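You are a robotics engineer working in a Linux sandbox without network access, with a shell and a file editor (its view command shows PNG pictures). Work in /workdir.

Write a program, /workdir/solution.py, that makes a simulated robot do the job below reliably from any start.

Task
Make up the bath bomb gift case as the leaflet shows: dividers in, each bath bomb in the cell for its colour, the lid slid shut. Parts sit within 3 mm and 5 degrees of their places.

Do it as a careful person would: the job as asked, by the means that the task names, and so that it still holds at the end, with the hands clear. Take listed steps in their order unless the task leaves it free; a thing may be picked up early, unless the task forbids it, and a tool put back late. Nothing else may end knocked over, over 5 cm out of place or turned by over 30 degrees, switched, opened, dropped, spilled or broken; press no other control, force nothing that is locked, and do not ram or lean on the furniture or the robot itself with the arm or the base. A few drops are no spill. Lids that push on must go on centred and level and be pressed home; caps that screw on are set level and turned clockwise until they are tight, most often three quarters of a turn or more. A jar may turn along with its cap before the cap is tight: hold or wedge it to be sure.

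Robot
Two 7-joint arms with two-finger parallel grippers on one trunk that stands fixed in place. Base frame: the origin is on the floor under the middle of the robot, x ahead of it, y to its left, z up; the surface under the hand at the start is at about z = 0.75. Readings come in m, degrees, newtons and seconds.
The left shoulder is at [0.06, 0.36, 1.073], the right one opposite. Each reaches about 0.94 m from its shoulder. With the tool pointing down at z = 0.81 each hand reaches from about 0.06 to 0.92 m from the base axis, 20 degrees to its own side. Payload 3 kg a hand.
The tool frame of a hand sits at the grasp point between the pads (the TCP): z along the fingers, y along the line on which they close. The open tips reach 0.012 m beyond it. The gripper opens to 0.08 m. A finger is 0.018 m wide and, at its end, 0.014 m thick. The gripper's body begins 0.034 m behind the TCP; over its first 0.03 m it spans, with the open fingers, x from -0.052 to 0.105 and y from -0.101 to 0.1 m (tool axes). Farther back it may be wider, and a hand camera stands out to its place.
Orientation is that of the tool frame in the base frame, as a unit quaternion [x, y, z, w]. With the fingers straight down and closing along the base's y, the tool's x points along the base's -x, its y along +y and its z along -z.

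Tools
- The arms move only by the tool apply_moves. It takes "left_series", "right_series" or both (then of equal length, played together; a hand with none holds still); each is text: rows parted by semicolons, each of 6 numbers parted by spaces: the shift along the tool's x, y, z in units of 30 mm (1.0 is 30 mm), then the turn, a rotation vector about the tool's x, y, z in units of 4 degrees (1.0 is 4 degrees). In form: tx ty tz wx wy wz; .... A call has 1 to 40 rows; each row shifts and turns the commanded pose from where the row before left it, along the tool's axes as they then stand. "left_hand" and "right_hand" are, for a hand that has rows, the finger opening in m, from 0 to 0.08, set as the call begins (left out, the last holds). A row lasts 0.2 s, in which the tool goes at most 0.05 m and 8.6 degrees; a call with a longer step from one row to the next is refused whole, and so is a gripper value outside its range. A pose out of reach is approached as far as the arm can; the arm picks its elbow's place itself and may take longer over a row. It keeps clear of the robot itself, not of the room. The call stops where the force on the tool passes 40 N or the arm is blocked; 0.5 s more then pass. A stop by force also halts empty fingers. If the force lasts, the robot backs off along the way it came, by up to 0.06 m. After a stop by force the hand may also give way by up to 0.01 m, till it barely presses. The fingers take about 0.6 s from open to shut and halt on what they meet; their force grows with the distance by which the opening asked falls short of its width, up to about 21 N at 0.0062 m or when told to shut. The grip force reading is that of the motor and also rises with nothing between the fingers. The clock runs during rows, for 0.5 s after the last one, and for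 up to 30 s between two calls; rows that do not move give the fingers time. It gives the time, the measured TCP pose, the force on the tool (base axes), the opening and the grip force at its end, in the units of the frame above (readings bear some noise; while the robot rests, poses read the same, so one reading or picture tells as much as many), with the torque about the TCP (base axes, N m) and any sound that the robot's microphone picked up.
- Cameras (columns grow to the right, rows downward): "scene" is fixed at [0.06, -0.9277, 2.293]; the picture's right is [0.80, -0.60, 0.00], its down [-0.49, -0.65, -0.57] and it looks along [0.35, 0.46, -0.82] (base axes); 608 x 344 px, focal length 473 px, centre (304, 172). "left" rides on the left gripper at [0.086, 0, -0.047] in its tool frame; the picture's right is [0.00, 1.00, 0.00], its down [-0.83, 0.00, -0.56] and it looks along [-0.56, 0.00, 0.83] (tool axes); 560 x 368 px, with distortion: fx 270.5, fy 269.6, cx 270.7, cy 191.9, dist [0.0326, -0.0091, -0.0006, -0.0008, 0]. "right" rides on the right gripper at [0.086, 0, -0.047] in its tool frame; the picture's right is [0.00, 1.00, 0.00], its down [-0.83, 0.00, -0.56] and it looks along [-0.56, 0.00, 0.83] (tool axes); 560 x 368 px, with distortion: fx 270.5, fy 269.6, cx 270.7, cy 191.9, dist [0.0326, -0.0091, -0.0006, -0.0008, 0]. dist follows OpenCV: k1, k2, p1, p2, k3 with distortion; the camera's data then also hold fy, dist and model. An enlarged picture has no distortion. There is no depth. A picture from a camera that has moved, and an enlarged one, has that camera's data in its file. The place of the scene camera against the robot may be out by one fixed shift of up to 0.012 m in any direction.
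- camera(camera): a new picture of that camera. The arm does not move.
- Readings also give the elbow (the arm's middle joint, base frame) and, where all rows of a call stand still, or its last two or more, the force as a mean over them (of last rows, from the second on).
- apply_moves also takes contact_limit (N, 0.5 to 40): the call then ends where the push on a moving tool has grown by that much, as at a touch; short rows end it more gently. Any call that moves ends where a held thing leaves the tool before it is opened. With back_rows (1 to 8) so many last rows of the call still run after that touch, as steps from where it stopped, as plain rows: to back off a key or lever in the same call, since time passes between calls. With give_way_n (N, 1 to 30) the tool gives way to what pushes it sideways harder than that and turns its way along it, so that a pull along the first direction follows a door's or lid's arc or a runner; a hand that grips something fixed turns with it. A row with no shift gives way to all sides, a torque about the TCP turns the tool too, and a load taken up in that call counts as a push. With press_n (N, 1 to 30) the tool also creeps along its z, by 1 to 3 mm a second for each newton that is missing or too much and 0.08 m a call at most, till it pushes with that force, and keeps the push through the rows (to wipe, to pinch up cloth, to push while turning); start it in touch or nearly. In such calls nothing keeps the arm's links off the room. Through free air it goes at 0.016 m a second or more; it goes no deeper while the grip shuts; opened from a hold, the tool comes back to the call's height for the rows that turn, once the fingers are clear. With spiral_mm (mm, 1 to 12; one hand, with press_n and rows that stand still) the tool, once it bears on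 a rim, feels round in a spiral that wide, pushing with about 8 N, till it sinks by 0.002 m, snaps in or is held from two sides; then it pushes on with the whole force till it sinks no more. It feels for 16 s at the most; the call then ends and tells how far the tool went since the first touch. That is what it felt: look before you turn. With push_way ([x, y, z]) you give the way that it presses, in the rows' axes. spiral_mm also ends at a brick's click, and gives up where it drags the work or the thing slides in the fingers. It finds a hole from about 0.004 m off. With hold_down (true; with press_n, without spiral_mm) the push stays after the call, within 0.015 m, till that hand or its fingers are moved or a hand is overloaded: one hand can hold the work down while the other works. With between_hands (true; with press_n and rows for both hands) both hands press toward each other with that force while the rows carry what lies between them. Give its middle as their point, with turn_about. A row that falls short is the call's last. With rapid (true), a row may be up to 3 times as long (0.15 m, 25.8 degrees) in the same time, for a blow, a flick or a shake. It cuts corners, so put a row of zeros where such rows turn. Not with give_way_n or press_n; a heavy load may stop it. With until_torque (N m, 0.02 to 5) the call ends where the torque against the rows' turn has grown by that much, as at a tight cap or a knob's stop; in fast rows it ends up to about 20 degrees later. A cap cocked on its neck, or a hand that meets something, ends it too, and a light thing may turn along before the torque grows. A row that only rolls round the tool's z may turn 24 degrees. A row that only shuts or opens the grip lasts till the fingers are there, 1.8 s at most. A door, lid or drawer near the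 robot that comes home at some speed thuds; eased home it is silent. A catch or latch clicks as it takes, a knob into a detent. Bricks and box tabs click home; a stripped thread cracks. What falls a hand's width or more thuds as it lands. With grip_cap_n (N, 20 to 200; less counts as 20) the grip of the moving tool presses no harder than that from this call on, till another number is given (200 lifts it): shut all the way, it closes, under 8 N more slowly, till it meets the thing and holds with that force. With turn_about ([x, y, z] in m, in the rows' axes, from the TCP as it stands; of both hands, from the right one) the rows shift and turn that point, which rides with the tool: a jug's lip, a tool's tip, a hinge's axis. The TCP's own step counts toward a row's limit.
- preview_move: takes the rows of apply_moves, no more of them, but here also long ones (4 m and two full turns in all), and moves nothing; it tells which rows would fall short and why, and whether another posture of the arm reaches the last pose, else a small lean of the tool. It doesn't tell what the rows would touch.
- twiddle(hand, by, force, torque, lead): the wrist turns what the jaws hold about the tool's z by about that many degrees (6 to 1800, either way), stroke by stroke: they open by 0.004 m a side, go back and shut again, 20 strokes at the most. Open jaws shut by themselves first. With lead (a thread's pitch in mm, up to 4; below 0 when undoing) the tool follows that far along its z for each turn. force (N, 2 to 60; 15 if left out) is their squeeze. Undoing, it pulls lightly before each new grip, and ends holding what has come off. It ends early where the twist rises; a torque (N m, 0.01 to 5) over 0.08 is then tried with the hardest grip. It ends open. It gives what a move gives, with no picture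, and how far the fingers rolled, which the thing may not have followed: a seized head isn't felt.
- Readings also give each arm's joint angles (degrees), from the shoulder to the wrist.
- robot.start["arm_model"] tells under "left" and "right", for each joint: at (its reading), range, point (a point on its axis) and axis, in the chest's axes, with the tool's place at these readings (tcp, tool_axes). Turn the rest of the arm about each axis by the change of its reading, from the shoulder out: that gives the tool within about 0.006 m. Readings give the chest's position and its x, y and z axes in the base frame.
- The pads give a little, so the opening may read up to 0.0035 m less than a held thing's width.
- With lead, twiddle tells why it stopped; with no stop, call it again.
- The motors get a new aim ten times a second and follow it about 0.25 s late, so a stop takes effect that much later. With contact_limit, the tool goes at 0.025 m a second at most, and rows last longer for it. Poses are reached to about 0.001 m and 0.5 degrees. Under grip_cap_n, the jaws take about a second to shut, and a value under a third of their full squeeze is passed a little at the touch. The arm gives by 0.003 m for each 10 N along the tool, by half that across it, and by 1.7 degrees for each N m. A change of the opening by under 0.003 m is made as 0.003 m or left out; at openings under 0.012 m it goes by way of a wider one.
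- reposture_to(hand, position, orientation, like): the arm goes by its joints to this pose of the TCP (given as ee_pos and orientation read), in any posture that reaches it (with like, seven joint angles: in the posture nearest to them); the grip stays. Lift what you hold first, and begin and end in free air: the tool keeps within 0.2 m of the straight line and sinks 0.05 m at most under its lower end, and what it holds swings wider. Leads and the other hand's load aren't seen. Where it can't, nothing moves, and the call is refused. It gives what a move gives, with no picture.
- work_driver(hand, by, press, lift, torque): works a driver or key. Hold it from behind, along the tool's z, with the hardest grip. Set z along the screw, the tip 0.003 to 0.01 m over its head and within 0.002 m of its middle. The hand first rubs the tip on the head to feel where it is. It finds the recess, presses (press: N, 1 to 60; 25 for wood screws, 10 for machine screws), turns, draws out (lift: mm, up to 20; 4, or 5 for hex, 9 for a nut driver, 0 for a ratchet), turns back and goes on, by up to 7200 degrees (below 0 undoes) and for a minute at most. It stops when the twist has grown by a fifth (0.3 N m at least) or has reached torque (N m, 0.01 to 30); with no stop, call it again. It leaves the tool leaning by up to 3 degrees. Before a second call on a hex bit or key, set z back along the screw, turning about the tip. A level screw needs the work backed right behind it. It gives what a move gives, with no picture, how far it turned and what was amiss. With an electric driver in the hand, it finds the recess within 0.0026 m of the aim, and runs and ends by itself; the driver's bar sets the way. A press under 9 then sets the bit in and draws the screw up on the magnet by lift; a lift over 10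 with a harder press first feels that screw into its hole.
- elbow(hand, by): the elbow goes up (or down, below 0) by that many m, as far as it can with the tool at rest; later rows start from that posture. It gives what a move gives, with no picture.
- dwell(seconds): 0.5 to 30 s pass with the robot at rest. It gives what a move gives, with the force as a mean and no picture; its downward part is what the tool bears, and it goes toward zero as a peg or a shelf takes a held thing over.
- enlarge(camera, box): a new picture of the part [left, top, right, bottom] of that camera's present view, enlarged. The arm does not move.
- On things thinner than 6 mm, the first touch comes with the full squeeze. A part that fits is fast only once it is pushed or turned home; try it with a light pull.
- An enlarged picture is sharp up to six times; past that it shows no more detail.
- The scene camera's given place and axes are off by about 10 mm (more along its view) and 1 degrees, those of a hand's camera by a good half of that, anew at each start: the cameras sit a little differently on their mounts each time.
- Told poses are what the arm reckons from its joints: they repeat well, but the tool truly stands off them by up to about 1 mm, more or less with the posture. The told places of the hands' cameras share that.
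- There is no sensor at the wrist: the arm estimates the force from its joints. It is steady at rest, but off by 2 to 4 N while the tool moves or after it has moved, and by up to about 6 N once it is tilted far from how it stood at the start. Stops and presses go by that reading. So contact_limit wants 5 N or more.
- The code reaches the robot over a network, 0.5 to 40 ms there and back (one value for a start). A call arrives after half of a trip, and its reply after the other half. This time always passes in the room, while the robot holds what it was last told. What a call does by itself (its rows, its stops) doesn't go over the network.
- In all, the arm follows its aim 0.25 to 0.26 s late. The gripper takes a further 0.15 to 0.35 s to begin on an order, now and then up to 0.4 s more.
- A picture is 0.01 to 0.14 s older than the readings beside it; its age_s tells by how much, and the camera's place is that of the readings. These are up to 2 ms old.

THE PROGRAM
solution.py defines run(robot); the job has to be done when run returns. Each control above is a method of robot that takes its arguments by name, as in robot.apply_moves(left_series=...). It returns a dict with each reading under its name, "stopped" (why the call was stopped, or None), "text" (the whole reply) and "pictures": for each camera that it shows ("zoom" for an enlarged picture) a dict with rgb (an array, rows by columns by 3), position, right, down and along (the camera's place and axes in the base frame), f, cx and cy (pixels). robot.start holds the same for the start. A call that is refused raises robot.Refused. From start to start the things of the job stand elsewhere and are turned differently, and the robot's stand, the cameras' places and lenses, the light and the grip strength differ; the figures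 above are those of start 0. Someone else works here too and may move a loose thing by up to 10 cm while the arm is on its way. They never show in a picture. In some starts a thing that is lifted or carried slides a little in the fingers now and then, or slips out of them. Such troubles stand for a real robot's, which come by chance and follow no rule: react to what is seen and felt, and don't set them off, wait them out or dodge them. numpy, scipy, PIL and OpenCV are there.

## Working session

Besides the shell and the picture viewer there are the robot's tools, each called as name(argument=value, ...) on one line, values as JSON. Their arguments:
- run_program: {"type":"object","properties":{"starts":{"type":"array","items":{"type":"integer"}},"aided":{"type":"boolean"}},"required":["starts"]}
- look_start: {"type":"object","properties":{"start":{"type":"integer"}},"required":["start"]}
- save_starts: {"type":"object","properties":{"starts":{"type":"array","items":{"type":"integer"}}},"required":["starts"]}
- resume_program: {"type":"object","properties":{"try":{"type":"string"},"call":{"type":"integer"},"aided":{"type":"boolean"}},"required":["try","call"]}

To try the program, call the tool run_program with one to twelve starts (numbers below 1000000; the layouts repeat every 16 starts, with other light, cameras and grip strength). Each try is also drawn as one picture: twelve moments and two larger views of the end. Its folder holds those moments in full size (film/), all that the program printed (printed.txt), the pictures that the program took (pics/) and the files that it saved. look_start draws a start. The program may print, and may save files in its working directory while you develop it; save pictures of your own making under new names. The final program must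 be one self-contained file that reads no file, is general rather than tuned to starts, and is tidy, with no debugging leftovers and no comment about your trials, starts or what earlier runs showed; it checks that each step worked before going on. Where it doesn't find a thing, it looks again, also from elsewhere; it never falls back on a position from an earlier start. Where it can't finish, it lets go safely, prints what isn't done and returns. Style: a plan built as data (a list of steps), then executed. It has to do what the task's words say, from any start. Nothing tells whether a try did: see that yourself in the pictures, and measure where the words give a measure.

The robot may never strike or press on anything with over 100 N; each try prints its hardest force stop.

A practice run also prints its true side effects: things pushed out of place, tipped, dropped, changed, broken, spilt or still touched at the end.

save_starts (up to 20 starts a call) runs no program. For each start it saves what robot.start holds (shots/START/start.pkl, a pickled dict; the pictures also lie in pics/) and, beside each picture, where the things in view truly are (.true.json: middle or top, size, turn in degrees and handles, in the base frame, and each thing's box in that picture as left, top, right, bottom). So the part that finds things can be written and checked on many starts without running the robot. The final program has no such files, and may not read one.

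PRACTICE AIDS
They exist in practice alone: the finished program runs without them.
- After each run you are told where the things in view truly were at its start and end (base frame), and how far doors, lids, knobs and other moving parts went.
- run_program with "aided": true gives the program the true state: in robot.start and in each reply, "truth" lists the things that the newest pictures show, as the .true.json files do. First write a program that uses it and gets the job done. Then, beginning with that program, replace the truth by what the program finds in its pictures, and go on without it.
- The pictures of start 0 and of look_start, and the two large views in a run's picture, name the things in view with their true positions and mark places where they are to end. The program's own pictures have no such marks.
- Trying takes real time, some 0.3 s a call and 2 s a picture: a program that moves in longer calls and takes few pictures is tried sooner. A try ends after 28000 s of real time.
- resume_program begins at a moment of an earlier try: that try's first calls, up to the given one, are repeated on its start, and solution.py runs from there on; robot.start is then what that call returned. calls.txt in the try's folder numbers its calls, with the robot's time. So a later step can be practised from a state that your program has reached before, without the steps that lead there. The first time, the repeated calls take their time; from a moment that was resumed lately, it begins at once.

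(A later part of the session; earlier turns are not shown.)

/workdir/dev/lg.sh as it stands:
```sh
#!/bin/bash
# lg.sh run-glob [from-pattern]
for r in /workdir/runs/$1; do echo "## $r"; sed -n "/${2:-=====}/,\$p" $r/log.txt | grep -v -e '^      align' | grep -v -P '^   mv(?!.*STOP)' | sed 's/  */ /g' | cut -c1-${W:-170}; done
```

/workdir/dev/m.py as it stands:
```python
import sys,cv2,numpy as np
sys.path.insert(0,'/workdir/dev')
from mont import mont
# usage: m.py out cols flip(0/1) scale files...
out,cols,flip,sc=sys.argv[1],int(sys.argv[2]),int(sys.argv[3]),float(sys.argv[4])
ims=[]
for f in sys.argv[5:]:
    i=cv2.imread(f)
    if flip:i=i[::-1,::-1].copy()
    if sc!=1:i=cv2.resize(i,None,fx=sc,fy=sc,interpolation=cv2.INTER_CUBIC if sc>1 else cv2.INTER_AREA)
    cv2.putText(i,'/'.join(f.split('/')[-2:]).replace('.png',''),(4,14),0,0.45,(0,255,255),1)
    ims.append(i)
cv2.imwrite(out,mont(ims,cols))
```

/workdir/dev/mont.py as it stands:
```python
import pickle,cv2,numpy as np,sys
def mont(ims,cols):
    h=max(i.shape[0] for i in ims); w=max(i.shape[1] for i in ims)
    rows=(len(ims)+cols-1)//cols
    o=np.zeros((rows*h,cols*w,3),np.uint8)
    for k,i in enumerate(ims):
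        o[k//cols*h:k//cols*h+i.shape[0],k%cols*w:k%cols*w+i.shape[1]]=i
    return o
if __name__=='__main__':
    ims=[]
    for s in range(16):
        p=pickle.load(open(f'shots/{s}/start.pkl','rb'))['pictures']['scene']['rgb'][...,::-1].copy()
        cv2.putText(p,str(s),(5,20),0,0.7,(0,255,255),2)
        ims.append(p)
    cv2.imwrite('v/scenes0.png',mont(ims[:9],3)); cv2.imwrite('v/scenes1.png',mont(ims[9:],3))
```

```bash
cd /workdir && cat src/p3_job.py
```

```text
# ---------------------------------------------------------------- the job

EYE_PLAY = (12, 12, 12, 1, 1, 1)
ANY_HEIGHT = range(-15, 16, 3)
FOUND = 0.55
DEEPEST = TABLE + RIM - 31  # any lower, the body of the gripper would meet the rim


def box_corners(pose, x, y, heights):
    return carry(pose, [(s * x, t * y, z) for s in BOTH for t in BOTH for z in heights])


class Job:
    def __init__(self, robot):
        readings = dict(robot.start)
        self.left, self.right = Arm(robot, "left", readings), Arm(robot, "right", readings)
        self.case = self.tray = self.tray_home = self.lid = None
        self.tray_known = False
        self.dividers = []
        self.bombs = []
        self.missed_holds = []

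    @property
    def case_shape(self):
        return CASES[len(self.dividers)]

    def use(self, side):
        """This arm, with the other one out of its way."""
        arm, other = (self.left, self.right) if side == "left" else (self.right, self.left)
        other.park()
        return arm

    def let_go(self):
        for arm in (self.left, self.right):
            arm.put_back()

    def look_again(self):
        """Forget where the loose things were, and find the case anew."""
        self.tray_known, self.bombs = False, []
        self.find_case()
        if self.left.calibrated and not self.workable(self.case):
            self.bring_case()

    # ---- the case

    def find_case(self):
        arm = self.use("left")
        for x, y in ((500, 100), (500, -50), (600, 200), (400, 100)):
            arm.travel(down(x, y, TABLE + 370), opening=80)
            guess = nudge(x + 200, y - 100, TABLE)
            view = arm.view(box_corners(guess, 200, 280, (0, RIM)))
            pose, support = locate(view, self.case_shape, guess, 220, 25, FREE)
            log("find_case", pose, support, [view], self.case_shape)  #DEV
            if support > FOUND:
                self.case = nudge(*pose[:2, 3], TABLE, rz=heading(pose))
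                return
        raise Stuck("the case was not found")

    def calibrate(self, side, looks):
        """Work out how the hand's camera sits on its mount, from views of the case from several sides."""
        arm = self.use(side)
        corners = box_corners(np.eye(4), 90, 100, (LEDGE,))
        views, seen = [], []
        for yaw, pitch, aside in looks:
            arm.look(carry(self.case, (0, 0, 45)) + carry(nudge(rz=yaw), (0, aside, 0)), 270, yaw, pitch, opening=80)
            view = arm.view(box_corners(self.case, 115, 125, (20, RIM)))
            pose, support = locate(view, self.case_shape, self.case, 40, 3, FREE, ANY_HEIGHT)
            log("cal", pose, support, [view], self.case_shape)  #DEV
            views.append(view)
            seen.append(carry(inv(view.camera) @ pose, corners))

        def misses(x):
            placed = carry(self.case @ nudge(*x[:6]), corners)
            return np.ravel([carry(view.told @ nudge(*x[6:]), points) - placed for view, points in zip(views, seen)])

        play = (50, 50, 3, 0.05, 0.05, 10)
        x = np.zeros(12)
        for tolerance in (100, 3, 1):
            x = solve(misses, x, play + EYE_PLAY, tolerance)
        arm.eye = nudge(*x[6:])
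        case, support = refine(views, self.case_shape, self.case @ nudge(*x[:6]), play, (1.5, 1, 1), EYE_PLAY)
        log("calibrated %s eye %s miss %.1f" % (side, gap(np.eye(4), arm.eye).round(2), abs(misses(x)).max()), case, support)  #DEV
        if support < FOUND:
            raise Stuck("the views of the case disagree")
        self.case, arm.calibrated = case, True
        arm.balance = np.median([balance(view, case) for view in views], axis=0)

    def see_case(self, arm, blockers=()):
        """Bring the case's pose up to date from where the hand is."""
        view = arm.view(box_corners(self.case, 100, 110, (20, RIM)))
        own = view.blockers + list(blockers)
        view.blockers = own + [(nudge(*centre), BOMB_BOX) for _, centre in self.bombs]
        pose, support = refine([view], self.case_shape, self.case)
        moved = locate(view, self.case_shape, self.case, 12, 3)
        if moved[1] > support + 0.06:
            pose, support = moved
        log("see_case", pose, support, [view], self.case_shape)  #DEV
        if support < FOUND:
            raise Stuck("the case is not where it was")
        self.case = pose
        view.blockers = own + [(pose, self.case_shape.boxes)] + [(pose @ seat, shape.boxes) for shape, seat in self.dividers]
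        return view

    def workable(self, case):
        left = [case @ down(x, y, z) for x, y in ((SLOT_X, 0), (0, -SLOT_Y)) for z in (35, 110)]
        right = [self.right.leaning(case @ down(CELL_X, y, z), lean, carry(case, (CELL_X, y, z)))
                 for y, z, lean in ((CELL_Y, 65, 8), (CELL_Y, 110, 8), (0, 50, 4))]
        return all(map(self.left.reaches, left)) and all(map(self.right.reaches, right))

    def bring_case(self):
        """Draw the case toward the robot by its end wall until both hands reach into it."""
        if self.workable(self.case) and abs(heading(self.case)) < 8:
            return
        arm = self.use("left")
        hold = down(-SLOT_X, 99, LEDGE - 1)
        arm.travel(raised(self.case @ hold, 110), opening=30)
        self.see_case(arm)
        goal = nudge(*self.case[:3, 3])
        while not self.workable(nudge(x=4) @ goal):
            goal = nudge(x=-2) @ goal
        arm.move(raised(self.case @ hold, 25))
        arm.move(self.case @ hold, contact_limit=15)
        arm.take("the wall of the case", 5, 13)
        arm.move(goal @ hold, pace=8)
        arm.release()
        self.case = goal
        arm.travel(raised(self.case @ hold, 110))
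        self.see_case(arm)

    # ---- the tray with the dividers and the lid

    def find_tray(self):
        arm = self.use("left")
        middle = carry(self.case, (0, 270, 0)) if self.tray is None else self.tray[:3, 3]
        for x, y in ((0, 0), (-70, 60), (70, 0)):
            guess = nudge(middle[0] + x, middle[1] + y, TABLE)
            arm.look(guess[:3, 3], 400, 0, 25, opening=80)
            view = arm.view(box_corners(guess, 250, 200, (22,)))
            pose, support = locate(view, TRAY_AND_LID, guess, 130, 20, (30, 30, 0.05, 0.05, 0.05, 10))
            log("tray", pose, support, [view], TRAY_AND_LID)  #DEV
            if support > 0.4:
                self.tray, self.tray_known = pose, True
                self.tray_home = pose if self.tray_home is None else self.tray_home
                return
        raise Stuck("the tray with the dividers and the lid was not found")

    def pull_tray(self, shape, holder):
        """Draw the tray by a divider until the hand reaches the last one and stays clear of the leaflet."""
        arm = self.use("left")
        if not self.tray_known:
            self.find_tray()
        by = max(0, self.tray[0, 3] - self.tray_home[0, 3] + 35)
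        while not arm.reaches(nudge(x=-by) @ self.tray @ down(140, 12, 36)):
            by += 2
        if by > 6:
            self.take_divider(shape, self.divider_in_tray(shape, holder))
            arm.move(nudge(x=-by) @ arm.pose, pace=8)
            arm.release()
            self.tray = nudge(x=-by) @ self.tray

    def push_tray_back(self):
        by = self.tray_home[0, 3] - self.tray[0, 3]
        if by < 42:
            return
        arm = self.use("left")
        hold = self.tray @ down(-159, 0, 23, -90)
        arm.travel(raised(hold, 30), opening=36)
        arm.move(hold, contact_limit=15)
        arm.take("the rim of the tray", 1, 16)
        arm.move(nudge(x=by - 10) @ hold, pace=8)
        arm.release()
        self.tray = nudge(x=by - 10) @ self.tray

    # ---- dividers

    def divider_in_tray(self, shape, holder):
        arm = self.left
        guess = self.tray @ nudge(holder, 0, 36)
        arm.travel(raised(guess @ nudge(-50, 15) @ shape.hold, 84), opening=11)
        view = arm.view(box_corners(guess, 15, shape.half + 12, (0, -DIVIDER_HEIGHT)))
        poses = [guess @ nudge(x, y, rz=yaw) for x in range(-6, 7) for y in range(-6, 7) for yaw in (-1, -0.5, 0, 0.5, 1)]
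        pose, support = sweep(view, shape, poses, LEVEL)
        log("divider %s" % gap(guess, pose).round(1), pose, support, [view], shape)  #DEV
        if support < FOUND:
            raise Stuck("the divider is not in its holder")
        self.tray = pose @ nudge(-holder, gap(pose, guess)[1], -36)
        self.tray[2, 3] = TABLE
        return pose

    def divider_in_case(self, shape, seat):
        """By how much each end of the divider stands proud of its seat."""
        arm = self.left
        arm.look(carry(self.case @ seat, (0, 0, 0)), 220, -45, 30, opening=0)
        view = self.see_case(arm)
        seat = self.case @ seat
        poses = [seat @ nudge(z=(a + b) / 2, rx=np.degrees((a - b) / 2 / shape.half))
                 for a in np.arange(0, 30, 1.5) for b in np.arange(0, 30, 1.5)]
        pose, support = sweep(view, shape, poses, (0.5, 3, 2, 1, 0.3, 0.3))
        rises = carry(inv(seat) @ pose, [(0, s * shape.half, 0) for s in BOTH])[:, 2]
        log("in case %s" % rises.round(1), pose, support, [view], shape)  #DEV
        if support < FOUND:
            raise Stuck("the divider is not seen in the case")
        return rises

    def take_divider(self, shape, pose):
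        """Grip the divider where it stands. Gives its pose in the hand."""
        arm = self.left
        hold = raised(pose @ shape.hold, 7 * (gap(self.tray, pose)[0] > 130))
        arm.travel(raised(hold, 28), opening=11)
        arm.align(raised(hold, 28), (1, 0.6, 1, 0.6, 0.3, 0.5))
        arm.advance(gap(arm.pose, hold)[2], contact_limit=15)
        arm.take("the divider", 2, 6)
        return inv(arm.view().tool) @ pose

    def divider_in_hand(self, shape, held):
        """The divider's pose in the hand, put right sideways by the hand's own camera."""
        arm = self.left
        view = arm.view(carry(arm.pose @ held, [(s * 12, y, 0) for s in BOTH for y in (shape.half + 8, 25)]))
        pose, support = refine([view], shape, view.tool @ held, (1, 0.05, 0.05, 0.02, 0.1, 0.5), (1.5, 1, 0.5))
        log("held %s" % gap(inv(shape.hold), inv(view.tool) @ pose).round(2), pose, support, [view], shape)  #DEV
        return inv(view.tool) @ pose

    def insert_divider(self, shape, held, seat):
        """Lower the divider into its slots, as far as the gripper can go, and let it sink from there."""
        arm = self.left
        over_rim, over_liner = RIM - FLOOR + 6, LINER - FLOOR + 5
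        for height in (CARRY - 25, over_rim):
            arm.travel(raised(self.case @ seat @ inv(held), height), pace=25)
            arm.check_load()
            self.see_case(arm, [(arm.pose @ held, shape.boxes * (2, 1.02, 1))])
        goal = self.case @ seat @ inv(held)
        for tolerance, start, end in (((0.3, 0.6, 1, 0.3, 0.25, 0.3), over_rim, goal[2, 3] + over_liner),
                                      ((LOOSE, 0.17, LOOSE, LOOSE, LOOSE, 0.08), over_liner, DEEPEST)):
            arm.align(raised(goal, start), tolerance)
            arm.check_load()
            if not arm.advance(arm.pose[2, 3] - end, pace=3, contact_limit=12):
                raise Stuck("the divider met something on its way down")
        arm.release()

    def seat_divider(self, shape, seat):
        """See that the divider is down in its slots, and press on it with shut fingers while it is not."""
        arm = self.left
        for _ in range(4):
            rises = self.divider_in_case(shape, seat)
            if rises.max() < 1.8:
                self.dividers.append((shape, seat))
                return
            top = self.case @ seat @ down(0, np.clip(4 * (rises[0] - rises[1]), -15, 15), 12, -90)
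            arm.travel(raised(top, rises.max() + 5))
            arm.advance(rises.max() + 7, pace=3, contact_limit=12)
        raise Stuck("the divider does not go down into its slots")

    def fit_divider(self, shape, holder, x, y, yaw):
        arm = self.use("left")
        seat = nudge(x, y, FLOOR + DIVIDER_HEIGHT, rz=yaw)
        self.pull_tray(shape, holder)
        held = self.take_divider(shape, self.divider_in_tray(shape, holder))
        arm.lift(CARRY)
        self.insert_divider(shape, self.divider_in_hand(shape, held), seat)
        self.seat_divider(shape, seat)

    # ---- bombs

    def over_case(self, centre):
        return (abs(carry(inv(self.case), centre)[:2]) < (94, 103)).all()

    def cell_of(self, centre):
        x, y, z = carry(inv(self.case), centre)
        if self.over_case(centre) and z < LINER + 5:
            return round(x / CELL_X), round(y / CELL_Y)
        return None

    def see_cells(self):
        """Bring the list of bombs up to date for those in the case."""
        arm = self.use("right")
        arm.look(carry(self.case, (0, 0, LINER)), 240, 0, 10, opening=80)
        view = self.see_case(arm)
        seen = [bomb for bomb in bombs_in(view) if self.over_case(bomb[1])]
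        log("cells %s" % [(c[0], self.cell_of(p)) for c, p in seen], None, None, [view], [p for _, p in seen])  #DEV
        self.bombs = seen + [bomb for bomb in self.bombs if not self.over_case(bomb[1])]

    def spare_bombs(self, colour):
        """Bombs of this colour that are not in a cell of theirs: those seen before, then those of new looks."""
        for look in (None, ("right", 20, -310), ("right", -120, -100), ("right", 60, -520), ("left", 0, 250),
                     ("right", 130, -150), ("right", -150, -600), ("left", -120, 450)):
            if look:
                arm = self.use(look[0])
                arm.look((self.case[0, 3] + look[1], self.case[1, 3] + look[2], TABLE), 420, 0, 25, opening=80)
                view = arm.view()
                seen = [bomb for bomb in bombs_in(view) if not self.over_case(bomb[1]) and bomb[1][0] < 1000]
                log("bombs %s" % [(c[0], p.round().tolist()) for c, p in seen], None, None, [view], [p for _, p in seen])  #DEV
                self.bombs = seen + [bomb for bomb in self.bombs if self.over_case(bomb[1])]
            spare = [centre for kind, centre in self.bombs if kind == colour and self.cell_of(centre) not in CELLS[colour]]
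            yield from sorted(spare, key=lambda centre: norm(centre - self.case[:3, 3]))

    def bomb_hold(self, arm, centre):
        """The pose and the opening for a grip that is low and little turned, with the hand clear of the rest."""
        others = np.array([other for _, other in self.bombs if norm(other - centre) > 30] + [np.zeros(3)])
        hand = [(x, s * y, z) for s in BOTH for x in (-10, 0, 10) for y, z in ((29, 12), (43, 12), (43, -6), (53, -20))]
        hand += [(x, y, -34) for x in range(-30, 106, 15) for y in range(-100, 101, 20) if x < 35 or abs(y) < 35]
        choices = []
        for yaw in range(-90, 91, 5):
            for above in (2, 10, 18):
                hold = arm.leaning(down(*centre[:2], max(centre[2] + above, TABLE + 32), yaw), 25, centre)
                points = carry(hold, hand)
                room = min(norm(points[:, None] - others, axis=2).min() - BOMB_RADIUS,
                           (abs(carry(inv(self.case), points)) - (94, 103, RIM)).max(1).min())
                missed = sum(norm(gap(hold, other)) < 25 for other in self.missed_holds)
                choices.append((min(room, 4) - 0.02 * abs(yaw) - 0.3 * above - 5 * missed, hold))
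        return max(choices, key=lambda choice: choice[0])[1], 58

    def take_bomb(self, colour, centres):
        """Grip the first of these bombs that a close look bears out. Gives the arm and the bomb's middle in its hand."""
        for centre in centres:
            far = self.right.leaning(down(*centre), 20, centre)
            arm = self.use("right" if self.right.reaches(far) else "left")
            hold, opening = self.bomb_hold(arm, centre)
            arm.travel(hold @ nudge(z=-80), opening)
            view = arm.view(box_corners(nudge(*centre), 45, 45, (0,)))
            near = [seen for kind, seen in bombs_in(view, centre[2]) if kind == colour and norm(seen - centre) < 25]
            self.bombs = [bomb for bomb in self.bombs if norm(bomb[1] - centre) > 20]
            if not near:
                log("bomb missing", None, None, [view], [centre])  #DEV
                continue
            centre, support = fit_bomb(view, near[0], radii=(2, 1.5, 1))
            log("bomb", nudge(*centre), support, [view], [centre])  #DEV
            hold, opening = self.bomb_hold(arm, centre)
            self.missed_holds.append(hold)
            arm.move(hold @ nudge(z=-38), opening=opening)
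            if not arm.advance(gap(arm.pose, hold)[2], contact_limit=15):
                raise Stuck("the hand met something on its way to the bomb")
            arm.take("the bomb", 30, 48)
            self.missed_holds.pop()
            return arm, carry(inv(arm.pose), centre) * (1, 0, 1)
        raise Stuck("no %s bomb was found" % colour)

    def bomb_in_cell(self, view, cell):
        """Where the bomb lies in this cell, and how far from the cell's middle."""
        middle = carry(self.case, (cell[0] * CELL_X, cell[1] * CELL_Y, FLOOR + BOMB_RADIUS))
        centre, support = fit_bomb(view, middle, (10, 10, 0.1))
        log("in cell %s" % carry(inv(self.case), centre + self.case[:3, 3] - middle).round(1), nudge(*centre), support, [view], [centre])  #DEV
        return centre, norm(centre - middle)

    def set_bomb(self, arm, held, colour, cell):
        """Let the bomb go over the middle of the cell, as low as the walls allow. Gives a view of the result."""
        x, y = cell[0] * CELL_X, cell[1] * CELL_Y
        lowest = {0: LINER + 4.5, 1: LEDGE + 2, -1: RIM + 2}[cell[1]]

        def over_cell(tips):
            pose = self.case @ down(x, y, tips + 12) @ nudge(-held[0], -held[1])
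            pose = arm.leaning(pose, 12, carry(pose, held))
            return raised(pose, TABLE + tips - box_corners(pose, 9, 40, (12,))[:, 2].min())

        arm.travel(over_cell(100), pace=25)
        self.see_case(arm, [(arm.pose @ nudge(*held), BOMB_BOX * 1.1)])
        view = arm.view(box_corners(arm.pose @ nudge(*held), 30, 30, (0,)))
        centre, support = fit_bomb(view, carry(view.tool, held), (3, 3, 3))
        log("in hand %s %s" % (held.round(1), carry(inv(view.tool), centre).round(1)), nudge(*centre), support, [view], [centre])  #DEV
        if support > FOUND:
            held = carry(inv(view.tool), centre)
        if arm.opening > 25:
            above = over_cell(lowest) @ nudge(z=-14)
            arm.move(above, pace=15)
            arm.align(above, (0.6, 0.6, 1.5, 2, 2, 2))
            arm.advance(gap(arm.pose, over_cell(lowest))[2], contact_limit=12)
            note("release", carry(inv(self.case) @ arm.pose, held).round(1) - (x, y, 0))  #DEV
        arm.release(8, 100 - lowest)
        view = self.see_case(arm)
        seen = [centre for kind, centre in bombs_in(view) if kind == colour and self.cell_of(centre) == cell]
        if not seen:
            log("not in cell", None, None, [view], [])  #DEV
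            raise Stuck("the bomb is not in its cell")
        return view

    def place_bomb(self, colour, cell):
        if not self.bombs:
            self.see_cells()
        if any(kind == colour and self.cell_of(centre) == cell for kind, centre in self.bombs):
            self.right.look(carry(self.case, (cell[0] * CELL_X, cell[1] * CELL_Y, LINER)), 200, 0, 15, opening=80)
            view = self.see_case(self.right)
        else:
            view = self.set_bomb(*self.take_bomb(colour, self.spare_bombs(colour)), colour, cell)
        centre, off = self.bomb_in_cell(view, cell)
        self.bombs.append((colour, centre))

    def check_cells(self):
        self.see_cells()
        for colour, cells in CELLS.items():
            for cell in cells:
                if not any(kind == colour and self.cell_of(centre) == cell for kind, centre in self.bombs):
                    self.place_bomb(colour, cell)

    # ---- the lid

    def find_lid(self):
        arm = self.use("left")
        guess = self.tray @ nudge(-60, 0, 22)
        arm.look(guess[:3, 3], 260, 0, 25, opening=80)
        view = arm.view(box_corners(guess, 110, 120, (0, 20)))
        pose, support = locate(view, LID, guess, 20, 4)
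        log("lid", pose, support, [view], LID)  #DEV
        if support < FOUND:
            raise Stuck("the lid is not on its tray")
        return pose

    def take_lid(self, pose):
        """Grip the lid by its handle. Gives its pose in the hand."""
        arm = self.left
        hold = pose @ down(0, HANDLE_Y, 17.5)
        arm.travel(hold @ nudge(z=-25), opening=28)
        arm.move(hold, contact_limit=12)
        arm.take("the handle of the lid", 8, 15)
        return inv(arm.pose) @ pose

    def lid_in_hand(self, held):
        """The lid's pose in the left hand, as the right camera sees it before the case's open end."""
        self.left.check_load()
        self.see_case(self.right)
        guess = self.left.pose @ held
        view = self.right.view(box_corners(guess, 95, 105, (-10, 10)))
        about = nudge(0, HANDLE_Y, 12)
        poses = [guess @ about @ nudge(x, 0, z, rx=sag) @ inv(about)
                 for x in range(-3, 4) for z in range(-8, 3) for sag in np.arange(-1, 5, 0.5)]
        pose, support = sweep(view, LID, poses, (3, 3, 3, 2, 1, 1))
        log("lid held %s" % gap(guess, pose).round(2), pose, support, [view], LID)  #DEV
        if support < FOUND:
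            raise Stuck("the lid is not seen in the hand")
        return inv(self.left.pose) @ pose

    def lid_at(self, out, rise=0.0):
        """The lid's pose when it is slid out this far."""
        return self.case @ nudge(0, out + 1.5, LEDGE + rise)

    def lay_lid(self, held):
        """Lay the lid's front edge on the ledge at the open end. Gives the lid's pose in the hand."""
        arm = self.left
        arm.lift(100)
        arm.move(self.lid_at(195.5, 30) @ inv(held), pace=15)
        self.right.look(carry(self.case, (0, 110, LEDGE)), 280, 45, 30, opening=80)
        held = self.lid_in_hand(held)
        arm.move(self.lid_at(195.5, 13) @ inv(held), pace=8)
        held = self.lid_in_hand(held)
        arm.align(self.lid_at(195.5, 13) @ inv(held), (0.5, 0.7, 1, 0.3, 0.3, 0.15))
        arm.advance(gap(arm.pose, self.lid_at(195.5, -0.3) @ inv(held))[2], pace=3, contact_limit=12)
        return self.lid_in_hand(held)

    def shut_lid(self):
        arm = self.left
        held = self.lay_lid(self.take_lid(self.find_lid()))
        self.right.park()
        for out in (170, 100, -2):
            arm.move(self.lid_at(out, 0.2) @ inv(held), contact_limit=15)
        arm.release(12)
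        arm.look(carry(self.case, (0, 0, LEDGE)), 260, 0, 25, opening=80)
        view = self.see_case(arm)
        pose, support = locate(view, LID, self.lid_at(0), 20, 1)
        log("lid shut %s" % gap(self.lid_at(0), pose).round(2), pose, support, [view], LID)  #DEV
        if support < FOUND or gap(self.lid_at(0), pose)[1] > 1.8:
            raise Stuck("the lid is not shut")
```

```bash
cd /workdir && W=150 dev/lg.sh '021_*34' 'find the tray' | head -40; echo; W=150 dev/lg.sh '021_*40' 'find the tray' | head -24
```

```text
## /workdir/runs/021_start34
===== find the tray
tray [707.55 265.55 750.01] yaw -0.29 sup 0.51 #012
===== fit the far long divider
divider [ 5.3 -0.6 -0.1 -0. -0. 0.4] [768.85 264.65 785.94] yaw 0.13 sup 0.78 #013
 TRUTH in hand long divider [-20.0, -0.0, 5.0] 0
divider [ 0.1 -0.4 -0. -0. -0. 0.1] [733.97 264.88 785.96] yaw 0.24 sup 0.79 #014
held [-0.46 0.84 -0.11 0.07 -0.04 0.09] [734.1 265.37 901.58] yaw 0.30 sup 0.89 #015
see_case [693.99 15.79 750.15] yaw 0.30 sup 0.91 #016
see_case [694.05 15.99 750.24] yaw 0.28 sup 0.96 #017
see_case [693.8 15.88 749.85] yaw 0.20 sup 0.83 #018
in case [1.5 1.7] [722.11 16.99 788.41] yaw 0.22 sup 0.74 #019
===== fit the near long divider
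divider [ 1.1 -7.3 0. 0. -0. 0.1] [763.1 258.1 786.02] yaw 0.34 sup 0.71 #020
 TRUTH in hand short divider [-14.0, 0.0, 5.0] 0
held [-0.6 0.2 0.19 -0.17 0.08 -0.06] [762.44 258.38 900.96] yaw 0.57 sup 0.86 #021
see_case [694.2 15.82 750.23] yaw 0.31 sup 0.98 #022
see_case [693.93 15.95 750.1 ] yaw 0.30 sup 0.95 #023
see_case [693.97 15.85 749.94] yaw 0.21 sup 0.79 #024
in case [0.9 0.4] [665.58 16.53 787.58] yaw 0.40 sup 0.59 #025
===== fit the right short divider
divider [-0.4 -0.2 0.2 -0. -0. -0.1] [790.66 265.41 786.24] yaw 0.28 sup 0.83 #026
 TRUTH in hand short divider [-13.0, -0.0, 10.0] 0
divider [ 2.1 -0.1 0.2 0. 0. 0. ] [786.29 265.53 786.18] yaw 0.32 sup 0.65 #027
 TRUTH in hand short divider [-13.0, -0.0, 4.0] 0
held [-0.53 -0.13 0.83 -0.11 -0.02 -0.02] [785.68 265.23 902.57] yaw 0.52 sup 0.94 #028
see_case [694.18 15.07 750.34] yaw 0.27 sup 0.91 #029
see_case [694.08 15.48 750.25] yaw 0.13 sup 0.88 #030
 mv l t=167.0 n=11 [682.4 -15.2 790.5] yaw 0.1 F [0.0, 0.5, 2.3] open 3.7 21.0 STOP stopped in row 10 (left hand): the force on the tool changed by as
STUCK the divider met something on its way down
===== fit the right short divider
find_case [694.94 16.66 751.17] yaw 0.46 sup 0.78 #031
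tray [647.51 264.85 750.01] yaw 0.01 sup 0.52 #032
divider [ 6.3 -5.6 -0. 0. -0. 1.5] [765.78 259.3 786.03] yaw 1.47 sup 0.26 #033
STUCK the divider is not in its holder
===== fit the right short divider
find_case [695.33 16.57 751.22] yaw 0.49 sup 0.78 #034
tray [648.01 264.83 750. ] yaw 0.06 sup 0.55 #035
divider [ 5.6 -1.8 -0. 0. 0. -0.6] [765.65 263.18 785.98] yaw -0.54 sup 0.19 #036
STUCK the divider is not in its holder

## /workdir/runs/021_start40
===== find the tray
tray [733.37 261.4 750. ] yaw 0.76 sup 0.61 #012
===== fit the far long divider
divider [-0.1 -1.2 0.2 -0. 0. 0.2] [789.29 260.92 786.19] yaw 1.00 sup 0.92 #013
 TRUTH in hand long divider [-20.0, -0.0, 4.0] 0
divider [ 0.3 -1.3 0.1 -0. -0. 0.2] [754.63 260.8 786.09] yaw 1.21 sup 0.93 #014
 TRUTH in hand long divider [-21.0, 0.0, 18.0] 9
held [-0.02 -0.11 0.15 -0.16 -0.27 -0.28] [754.7 261.5 902.1] yaw 1.27 sup 0.65 #015
STUCK the load slid in the fingers
 mv l t=96.2 n=14 [755.5 281.5 784.6] yaw -88.5 F [-0.5, -0.3, 0.0] open 3.2 29.1 STOP stopped in row 13 (left hand): the force on the tool changed by
===== fit the far long divider
find_case [693.28 15.5 751.33] yaw 0.55 sup 0.88 #016
tray [699.98 261.07 749.99] yaw 1.07 sup 0.52 #017
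divider [ 0.3 -3.6 0.2 -0. 0. 0.2] [756.37 258.51 786.2 ] yaw 1.31 sup 0.93 #018
 TRUTH in hand long divider [-21.0, 0.0, 4.0] 0
held [ 0.16 -1.15 -0.06 0.13 -0.01 0.06] [756.08 258.61 902.18] yaw 1.61 sup 0.62 #019
STUCK the load slid in the fingers
===== fit the far long divider
find_case [693.05 15.68 751.87] yaw 0.63 sup 0.89 #020
tray [700.01 260.96 749.99] yaw 1.08 sup 0.53 #021
divider [ 0.2 -2. 0.2 -0. -0. 0.5] [756.26 260.01 786.13] yaw 1.61 sup 0.94 #022
held [ 0.25 -0.14 0.27 -0.03 -0.14 0.26] [755.99 260.01 902.22] yaw 1.72 sup 0.83 #023
STUCK the load slid in the fingers
```

```bash
cd /workdir && for s in 38 41 44 36 32 33; do W=150 dev/lg.sh "021_*$s" 'slide the lid' | grep -v -e 'END.*bomb' -e 'END.*div' -e 'END.*tray' -e 'END.*leaf' | head -24; done
```

```text
## /workdir/runs/021_start38
===== slide the lid shut
lid [499.65 211.79 772.83] yaw 1.05 sup 0.97 #104
 TRUTH in hand sliding lid [2.0, -94.0, 10.0] 0
see_case [594.3 -40.4 749.79] yaw -1.61 sup 0.92 #105
lid held [-0.06 0.22 -2.43 0.1 0.05 -0.06] [600.8 156.94 830.96] yaw -1.65 sup 0.67 #106
see_case [594.4 -40.42 749.69] yaw -1.61 sup 0.90 #107
lid held [-0.48 0.66 -0.59 -0.43 0.18 0.07] [599.25 156.6 814.89] yaw -1.58 sup 0.48 #108
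STUCK the lid is not seen in the hand
===== slide the lid shut
find_case [593.32 -41.51 751.7 ] yaw -1.74 sup 0.98 #109
lid [498.99 210.35 772.82] yaw 0.75 sup 0.98 #110
 TRUTH in hand sliding lid [0.0, -94.0, 8.0] 0
see_case [594.15 -40.52 750. ] yaw -1.62 sup 0.89 #111
lid held [ 0.28 -0.32 -1.94 -0.29 0.19 0.03] [599.77 155.33 831.47] yaw -1.75 sup 0.59 #112
see_case [594.15 -40.56 749.7 ] yaw -1.63 sup 0.88 #113
lid held [-0.12 0.07 -0.59 -0.54 0.5 0.02] [599.03 156.1 815.28] yaw -1.72 sup 0.54 #114
STUCK the lid is not seen in the hand
===== slide the lid shut
find_case [593.7 -41.54 751.67] yaw -1.74 sup 0.98 #115
lid [499.31 208.63 772.69] yaw 0.66 sup 0.98 #116
see_case [593.96 -40.47 749.63] yaw -1.65 sup 0.88 #117
lid held [ 0.05 0.23 -1.74 -0.3 0.29 0.02] [599.12 155.8 831.82] yaw -1.96 sup 0.65 #118
 TRUTH in hand sliding lid [2.0, -94.0, 9.0] 0
## /workdir/runs/021_start41
===== slide the lid shut
lid [639.66 357.25 772.36] yaw -2.53 sup 0.95 #100
 TRUTH in hand sliding lid [2.0, -94.0, 8.0] 0
see_case [639.46 88.88 751.12] yaw -0.11 sup 0.94 #101
lid held [-0.88 -0.41 -0.32 0.08 0.14 -0.18] [639.57 285.26 834.13] yaw -0.07 sup 0.68 #102
see_case [639.36 88.86 751.2 ] yaw -0.11 sup 0.94 #103
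lid held [-0.1 0.05 -0.43 -0.3 0.07 0.03] [640.47 285.71 817.1 ] yaw -0.04 sup 0.68 #104
see_case [639.39 88.86 751.16] yaw -0.10 sup 0.94 #105
lid held [ 0.11 0.32 0.86 0.15 -0.42 -0.24] [640.28 286.43 805.17] yaw -0.28 sup 0.55 #106
STUCK the lid is not seen in the hand
===== slide the lid shut
find_case [640.73 88.16 750.84] yaw -0.10 sup 0.99 #107
lid [640.11 356.57 772.38] yaw -2.61 sup 0.96 #108
see_case [639.44 88.9 751.55] yaw -0.14 sup 0.92 #109
lid held [-0.29 -0.09 0.32 -0.22 -0.15 -0.06] [640.49 284.95 833.4 ] yaw -0.38 sup 0.71 #110
see_case [639.07 88.86 751.32] yaw -0.13 sup 0.92 #111
lid held [-0.07 -0.01 -1.16 0.06 0.12 0.12] [639.31 286.26 817.33] yaw -0.26 sup 0.62 #112
 TRUTH in hand sliding lid [3.0, -94.0, 7.0] 2
see_case [639.19 88.78 751.22] yaw -0.11 sup 0.88 #113
lid held [ 0.2 0.62 1.47 -0.14 -0.01 0.32] [639.29 285.79 807.87] yaw -0.05 sup 0.64 #114
see_case [641.17 85.49 750.74] yaw 0.77 sup 0.87 #115
lid shut [ 0.11 0.02 -0.35 0.03 0.05 -0.25] [641.24 87.05 803.39] yaw 0.52 sup 0.88 #116
===== push the tray back
## /workdir/runs/021_start44
===== slide the lid shut
lid [592.79 316.01 772.14] yaw 0.29 sup 0.84 #102
 TRUTH in hand sliding lid [1.0, -94.0, 8.0] 0
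see_case [668.86 47.88 750.04] yaw -0.57 sup 0.97 #103
lid held [-0.06 -0.14 -1.5 -0.36 0.13 0.31] [669.97 244.44 831.24] yaw -0.43 sup 0.81 #104
see_case [668.67 47.95 749.9 ] yaw -0.57 sup 0.97 #105
lid held [-0.06 0. -0.04 0.07 -0.11 0.01] [671.06 245.4 815.84] yaw -0.42 sup 0.88 #106
 TRUTH in hand sliding lid [1.0, -94.0, 7.0] 2
see_case [668.67 47.95 749.84] yaw -0.57 sup 0.98 #107
lid held [ 0.02 0.07 1.59 -0.79 0.57 0.01] [670.32 245.46 806.63] yaw -0.62 sup 0.85 #108
see_case [672.29 45.66 750.03] yaw -1.13 sup 0.89 #109
lid shut [ 1.93 -6.52 -1.47 0.01 0.03 0.66] [674.12 40.62 801.56] yaw -0.47 sup 0.73 #110
===== push the tray back
END wooden gift case [-0. 0. 31.] -91.0 0
END sliding lid [-0. 2. 68.] -90.0 3
end
## /workdir/runs/021_start36
===== slide the lid shut
lid [600.01 403.42 772.65] yaw -0.59 sup 0.83 #094
 TRUTH in hand sliding lid [-0.0, -94.0, 7.0] 0
see_case [620.76 114.17 749.71] yaw 0.37 sup 0.93 #095
lid held [ 0.46 -0.17 -2.1 0.14 0.01 -0.05] [620.21 309.84 831.45] yaw -0.07 sup 0.78 #096
see_case [620.6 112.17 749.89] yaw 0.08 sup 0.92 #097
lid held [ 0.21 -0.95 0.41 -0.08 0.21 0.04] [620.38 310.43 815.34] yaw 0.44 sup 0.80 #098
STUCK the load slid in the fingers
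===== slide the lid shut
find_case [621.49 115.88 751.37] yaw 0.37 sup 0.94 #099
lid [599.93 403.38 772.61] yaw -0.81 sup 0.87 #100
see_case [620.24 112.79 750.12] yaw 0.12 sup 0.91 #101
lid held [ 0.4 -0.89 -1.54 -0.06 0.17 -0.08] [620.81 312.15 831.75] yaw 0.26 sup 0.79 #102
see_case [620.57 112.08 750.05] yaw 0.07 sup 0.91 #103
lid held [-0.03 -0.59 0.3 -0.11 -0.12 -0.18] [620.05 309.52 816.05] yaw 0.20 sup 0.80 #104
 TRUTH in hand sliding lid [-0.0, -95.0, 9.0] 0
see_case [620.65 112.25 750.23] yaw 0.07 sup 0.91 #105
lid held [-0.09 0.37 -0.06 -0.35 0.13 -0.16] [620.36 310.07 802.7 ] yaw 0.03 sup 0.69 #106
see_case [620.48 113.19 751.22] yaw 0.39 sup 0.86 #107
lid shut [ 0.44 -0.84 -0.86 0.04 -0.06 0.02] [620.97 113.88 803.36] yaw 0.41 sup 0.85 #108
===== push the tray back
END wooden gift case [ 0. 0. 31.] -90.0 0
END sliding lid [ 0. 1. 63.] -90.0 0
## /workdir/runs/021_start32
===== slide the lid shut
lid [594.39 167.09 771.55] yaw 0.59 sup 0.85 #094
 TRUTH in hand sliding lid [2.0, -95.0, 7.0] 0
see_case [ 660.09 -113.11 750.02] yaw 0.23 sup 0.98 #095
lid held [-1.73 -0.75 -1.29 -0.22 -0.12 -0.22] [656.56 83.58 831.32] yaw 0.03 sup 0.84 #096
see_case [ 660.08 -113.11 749.95] yaw 0.23 sup 0.97 #097
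lid held [0.02 0.43 0.73 0.13 0.15 0.18] [658.4 84.09 816.07] yaw 0.09 sup 0.84 #098
see_case [ 660.13 -113.19 749.9 ] yaw 0.23 sup 0.98 #099
lid held [ 0.14 0.15 -0.49 -0.22 -0.07 -0.08] [659.31 84.49 801.96] yaw 0.25 sup 0.73 #100
see_case [ 662.39 -113.54 750.51] yaw 0.55 sup 0.86 #101
lid shut [ 0.69 -0.84 -0.97 0.03 -0.03 -0. ] [ 663.12 -112.85 802.54] yaw 0.54 sup 0.88 #102
===== push the tray back
END wooden gift case [ 0. 0. 31.] -90.0 0
END sliding lid [ 0. 2. 63.] -90.0 0
end
## /workdir/runs/021_start33
===== slide the lid shut
lid [539.62 367.75 772.31] yaw -2.58 sup 0.69 #100
 TRUTH in hand sliding lid [-0.0, -94.0, 8.0] 0
see_case [636.86 93.84 750.3 ] yaw 0.36 sup 0.98 #101
lid held [-1.18 1.64 -0.58 -0.34 -0.16 -0.06] [635.28 292.08 832.12] yaw 0.34 sup 0.80 #102
see_case [636.72 93.4 750.26] yaw 0.25 sup 0.97 #103
lid held [ 0.04 -0.55 -0.03 0.08 0.15 0.2 ] [636.1 291.21 816.62] yaw 0.42 sup 0.81 #104
see_case [637.21 93.18 750.37] yaw 0.23 sup 0.97 #105
lid held [ 0.43 0.78 -0.68 0.1 -0.25 -0.05] [636.16 291.52 802.02] yaw 0.26 sup 0.82 #106
see_case [637.83 91.16 750.71] yaw -0.17 sup 0.85 #107
lid shut [-0.34 -0.82 -0.41 0.1 -0. 0.02] [637.49 91.93 803.3 ] yaw -0.15 sup 0.67 #108
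===== push the tray back
END wooden gift case [ 0. 0. 31.] -90.0 0
END sliding lid [-1. 1. 63.] -90.0 0
end
```

```bash
cd /workdir && r=runs/021_start44; sed -n '/slide the lid/,$p' $r/log.txt | sed 's/  */ /g' | cut -c1-190 | grep -v END | head -50; python3 dev/m.py v/a.png 2 0 1 $r/o106.jpg $r/o108.jpg $r/o109.jpg $r/o110.jpg
```

```text
===== slide the lid shut
 mv r t=435.0 n=17 [ 448.4 -429.3 1081. ] yaw -0.2 F [0.4, 0.1, -0.2] open 80.0 0.0 
 mv l t=436.9 n=7 [557.1 313.2 946.5] yaw 0.1 F [1.8, 1.3, 1.5] open 79.7 0.0 
lid [592.79 316.01 772.14] yaw 0.29 sup 0.84 #102
 mv l t=439.0 n=7 [593.6 410.3 814.8] yaw -0.2 F [-0.1, 0.6, 1.2] open 28.0 0.0 
 mv l t=440.8 n=2 [592.4 409.7 789.9] yaw 0.3 F [-0.2, -0.4, 1.7] open 28.0 0.1 
 mv l t=442.7 n=5 [592.5 409.8 790.1] yaw 0.7 F [-1.1, -0.3, 0.2] open 12.8 29.9 
 mv l t=444.4 n=6 [592.4 410.6 850.1] yaw 0.6 F [-0.6, -2.2, 0.2] open 12.8 30.2 
 mv l t=446.7 n=9 [671.3 339. 850. ] yaw -0.3 F [-1.3, -1.1, 0.0] open 12.8 30.0 
 mv r t=450.8 n=18 [630.1 117. 990.4] yaw 45.1 F [-0.3, 0.2, -1.1] open 80.0 0.0 
 TRUTH in hand sliding lid [1.0, -94.0, 8.0] 0
see_case [668.86 47.88 750.04] yaw -0.57 sup 0.97 #103
lid held [-0.06 -0.14 -1.5 -0.36 0.13 0.31] [669.97 244.44 831.24] yaw -0.43 sup 0.81 #104
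 mv l t=452.9 n=3 [672.5 339.2 835.9] yaw -0.3 F [-0.9, 1.3, 1.2] open 12.8 29.7 
see_case [668.67 47.95 749.9 ] yaw -0.57 sup 0.97 #105
lid held [-0.06 0. -0.04 0.07 -0.11 0.01] [671.06 245.4 815.84] yaw -0.42 sup 0.88 #106
 align [-0.3 0.11 0.48 0.05 0.29 0.22]
 mv l t=455.4 n=5 [672.5 339.5 835.8] yaw -0.3 F [-0.9, 0.3, 0.8] open 12.8 30.5 
 align [-0.26 -0.18 0.24 0.05 0.46 0.22]
 mv l t=456.9 n=5 [672.1 339.3 836.1] yaw -0.5 F [0.9, 0.9, -0.6] open 12.8 30.5 
 align [-0.62 -0.04 0.49 -0.04 0.03 -0.02]
 mv l t=458.5 n=5 [673. 339.4 835.9] yaw -0.5 F [0.0, -0.5, 0.0] open 12.8 30.1 
 align [ 0.28 0.05 0.2 -0.04 0.03 -0.03]
 mv l t=460.2 n=6 [672.3 339.5 823.4] yaw -0.6 F [1.6, 0.9, 2.9] open 12.8 29.7 
 TRUTH in hand sliding lid [1.0, -94.0, 7.0] 2
see_case [668.67 47.95 749.84] yaw -0.57 sup 0.98 #107
lid held [ 0.02 0.07 1.59 -0.79 0.57 0.01] [670.32 245.46 806.63] yaw -0.62 sup 0.85 #108
 mv r t=465.3 n=18 [ 448.5 -429.9 1081.1] yaw -0.1 F [0.4, 1.2, 0.8] open 80.0 0.1 
 mv l t=467.0 n=2 [671.5 313.9 822.6] yaw -0.7 F [0.7, 0.4, 3.5] open 13.1 30.1 
 mv l t=470.6 n=4 [672. 243.3 822.5] yaw -1.0 F [-2.5, 3.0, 4.7] open 13.1 30.2 
 mv l t=475.4 n=4 [674.1 142.7 825.7] yaw -0.1 F [-3.1, 7.2, 13.4] open 12.9 29.7 
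 mv l t=477.9 n=4 [674.1 142.8 825.8] yaw -0.2 F [-0.9, -0.3, 3.1] open 24.8 0.0 
 mv l t=479.2 n=4 [671.6 139.3 859.6] yaw 0.2 F [-0.1, 0.6, -0.2] open 24.8 0.2 
 mv l t=480.9 n=6 [635.4 46.3 977.4] yaw 0.1 F [-0.1, -1.9, 0.1] open 80.0 0.1 
see_case [672.29 45.66 750.03] yaw -1.13 sup 0.89 #109
lid shut [ 1.93 -6.52 -1.47 0.01 0.03 0.66] [674.12 40.62 801.56] yaw -0.47 sup 0.73 #110
===== push the tray back
 mv l t=484.8 n=14 [ 449.6 430.3 1079. ] yaw -0.0 F [0.3, -0.9, 3.1] open 80.0 0.0 
end
```

View /workdir/v/a.png

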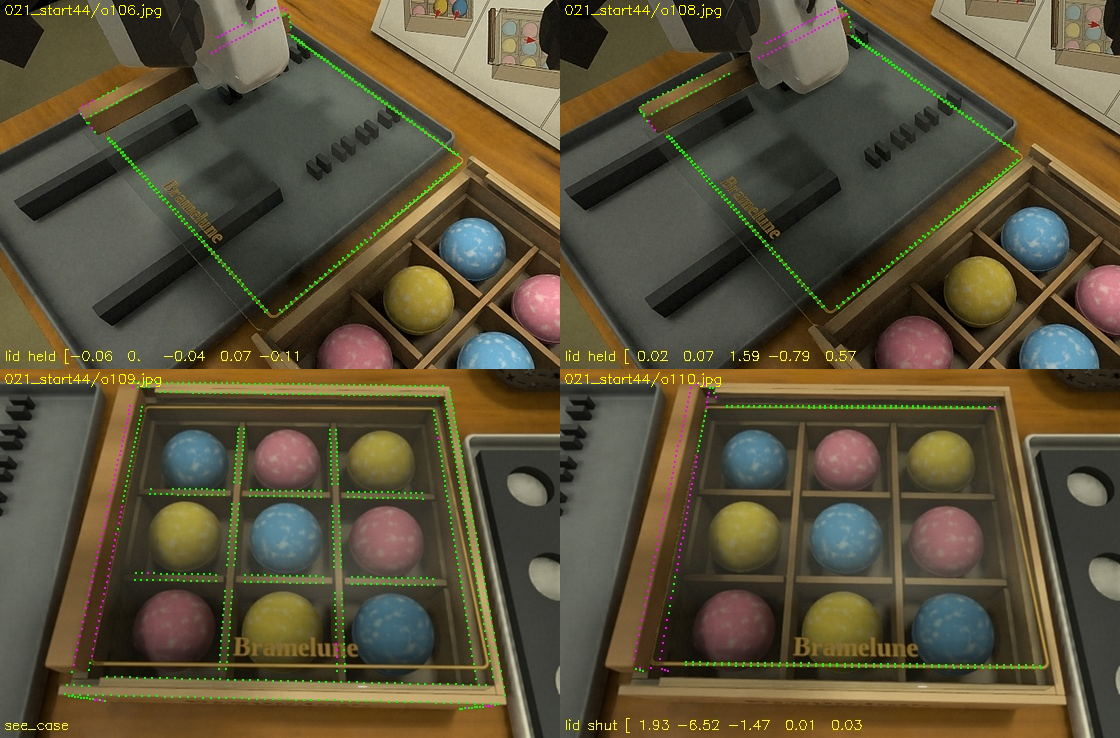

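```bash
cd /workdir && r=runs/021_start34; python3 dev/m.py v/a.png 2 0 1 $r/o012.jpg $r/o013.jpg $r/o014.jpg $r/o020.jpg runs/021_start38/o108.jpg runs/021_start41/o106.jpg; grep -c "bomb missing" runs/021*/log.txt | tr '\n' ' '; sed -n '/fit the far long/,$p' runs/021_start40/log.txt | grep -e '   mv l' -e STUCK -e TRUTH | sed 's/  */ /g' | cut -c1-130 | sed -n '12,48p'
```

```text
runs/021_start32/log.txt:0 runs/021_start33/log.txt:0 runs/021_start34/log.txt:0 runs/021_start35/log.txt:0 runs/021_start36/log.txt:0 runs/021_start37/log.txt:0 runs/021_start38/log.txt:0 runs/021_start39/log.txt:0 runs/021_start40/log.txt:0 runs/021_start41/log.txt:0 runs/021_start43/log.txt:0 runs/021_start44/log.txt:0  mv l t=70.4 n=5 [754.1 282.4 802.8] yaw -88.5 F [-0.2, -0.2, -1.0] open 11.8 0.1 
 mv l t=72.3 n=7 [754.6 282.1 773.7] yaw -88.5 F [-1.1, -0.8, 0.3] open 11.8 0.0 
 mv l t=74.1 n=5 [754.7 282.1 773.8] yaw -88.5 F [-0.3, -0.7, 0.6] open 3.6 29.0 
 mv l t=76.8 n=11 [754.4 282.5 890.1] yaw -88.4 F [0.4, -0.2, -1.6] open 3.4 29.1 
 TRUTH in hand long divider [-21.0, 0.0, 18.0] 9
 mv l t=79.6 n=11 [718.1 36.5 890.4] yaw -89.2 F [-0.3, -0.6, -1.0] open 3.4 28.3 
STUCK the load slid in the fingers
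 mv l t=80.5 n=2 [718.2 36.9 890.4] yaw -89.2 F [-0.3, -0.6, -1.0] open 3.4 28.8 
 mv l t=83.8 n=14 [755.7 282. 834.6] yaw -88.7 F [0.2, 0.5, 0.1] open 3.4 29.6 
 mv l t=85.3 n=5 [755.4 281.5 834.2] yaw -88.7 F [0.0, -0.8, -1.3] open 3.4 29.2 
 mv l t=86.9 n=5 [755.4 281.6 833.8] yaw -88.4 F [-0.3, -1.7, -0.8] open 3.4 29.7 
 mv l t=88.4 n=5 [755.3 281.6 833.6] yaw -88.4 F [-0.2, -0.9, -0.1] open 3.4 29.2 
 mv l t=90.0 n=5 [755.2 281.7 834.5] yaw -88.9 F [-0.4, -1.4, 0.2] open 3.4 29.1 
 mv l t=91.5 n=5 [755.2 281.7 834.3] yaw -88.4 F [-0.5, -0.7, -1.1] open 3.4 29.0 
 mv l t=93.1 n=5 [755.2 281.8 834.1] yaw -88.4 F [0.0, -1.3, -1.4] open 3.4 29.3 
 mv l t=96.2 n=14 [755.5 281.5 784.6] yaw -88.5 F [-0.5, -0.3, 0.0] open 3.2 29.1 STOP stopped in row 13 (left hand): the force on
 mv l t=97.7 n=4 [755.6 281.5 784.6] yaw -88.5 F [-0.2, -0.3, 0.1] open 11.1 0.1 
 mv l t=99.0 n=4 [755.7 282.3 824.3] yaw -88.5 F [-0.9, -0.8, -0.8] open 11.1 0.0 
 mv l t=102.7 n=16 [ 499.8 99.8 1120.2] yaw -0.2 F [0.7, -0.3, -1.6] open 79.8 0.0 
 mv l t=105.4 n=7 [ 606.6 261. 1052.5] yaw 0.2 F [-1.2, -1.8, 0.3] open 79.8 0.1 
 mv l t=109.2 n=14 [705.3 296. 857.4] yaw -89.0 F [-0.4, -1.0, 0.0] open 11.3 0.1 
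 mv l t=111.0 n=5 [755.7 280.2 802.2] yaw -88.4 F [-0.6, -0.1, -0.2] open 11.3 0.0 
 mv l t=112.9 n=7 [755.6 280.5 774.3] yaw -88.4 F [-0.4, -1.6, 1.4] open 11.3 0.0 
 mv l t=114.6 n=5 [755.4 280.5 774.2] yaw -88.5 F [-1.0, -1.5, 1.4] open 3.6 29.0 
 TRUTH in hand long divider [-21.0, 0.0, 4.0] 0
 mv l t=117.4 n=11 [755.7 280.5 890.2] yaw -88.4 F [0.5, -0.7, -1.8] open 3.8 28.9 
 mv l t=120.1 n=11 [720.4 37.8 888.8] yaw -89.7 F [-0.7, 0.0, -0.4] open 3.8 28.7 
STUCK the load slid in the fingers
 mv l t=121.0 n=2 [720.6 37.9 890.5] yaw -89.7 F [-0.6, -1.0, -0.5] open 3.8 29.3 
 mv l t=124.4 n=14 [754.9 281.2 834.6] yaw -88.4 F [0.0, -0.9, -0.4] open 3.8 28.9 
 mv l t=125.9 n=5 [755.7 281.3 834.3] yaw -88.4 F [0.2, -0.6, -0.3] open 3.8 28.7 
 mv l t=129.2 n=14 [755.3 281.5 774.6] yaw -88.5 F [-0.9, -1.7, -0.2] open 3.6 28.4 
 mv l t=130.8 n=4 [755.2 281.5 774.6] yaw -88.5 F [-0.5, -1.6, 0.0] open 10.5 0.0 
 mv l t=132.1 n=4 [755.8 281.2 814.7] yaw -88.5 F [0.7, -1.1, -1.9] open 10.5 0.0 
 mv l t=135.8 n=16 [ 498.7 100.2 1119.2] yaw 0.2 F [-0.3, -0.4, -0.6] open 79.8 0.0 
 mv l t=138.5 n=7 [ 609.5 260.4 1052.3] yaw 0.0 F [-0.9, -1.1, -0.7] open 79.8 0.0 
 mv l t=142.4 n=14 [706. 297.4 858. ] yaw -89.1 F [0.2, -1.5, 0.2] open 11.1 0.1 
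```

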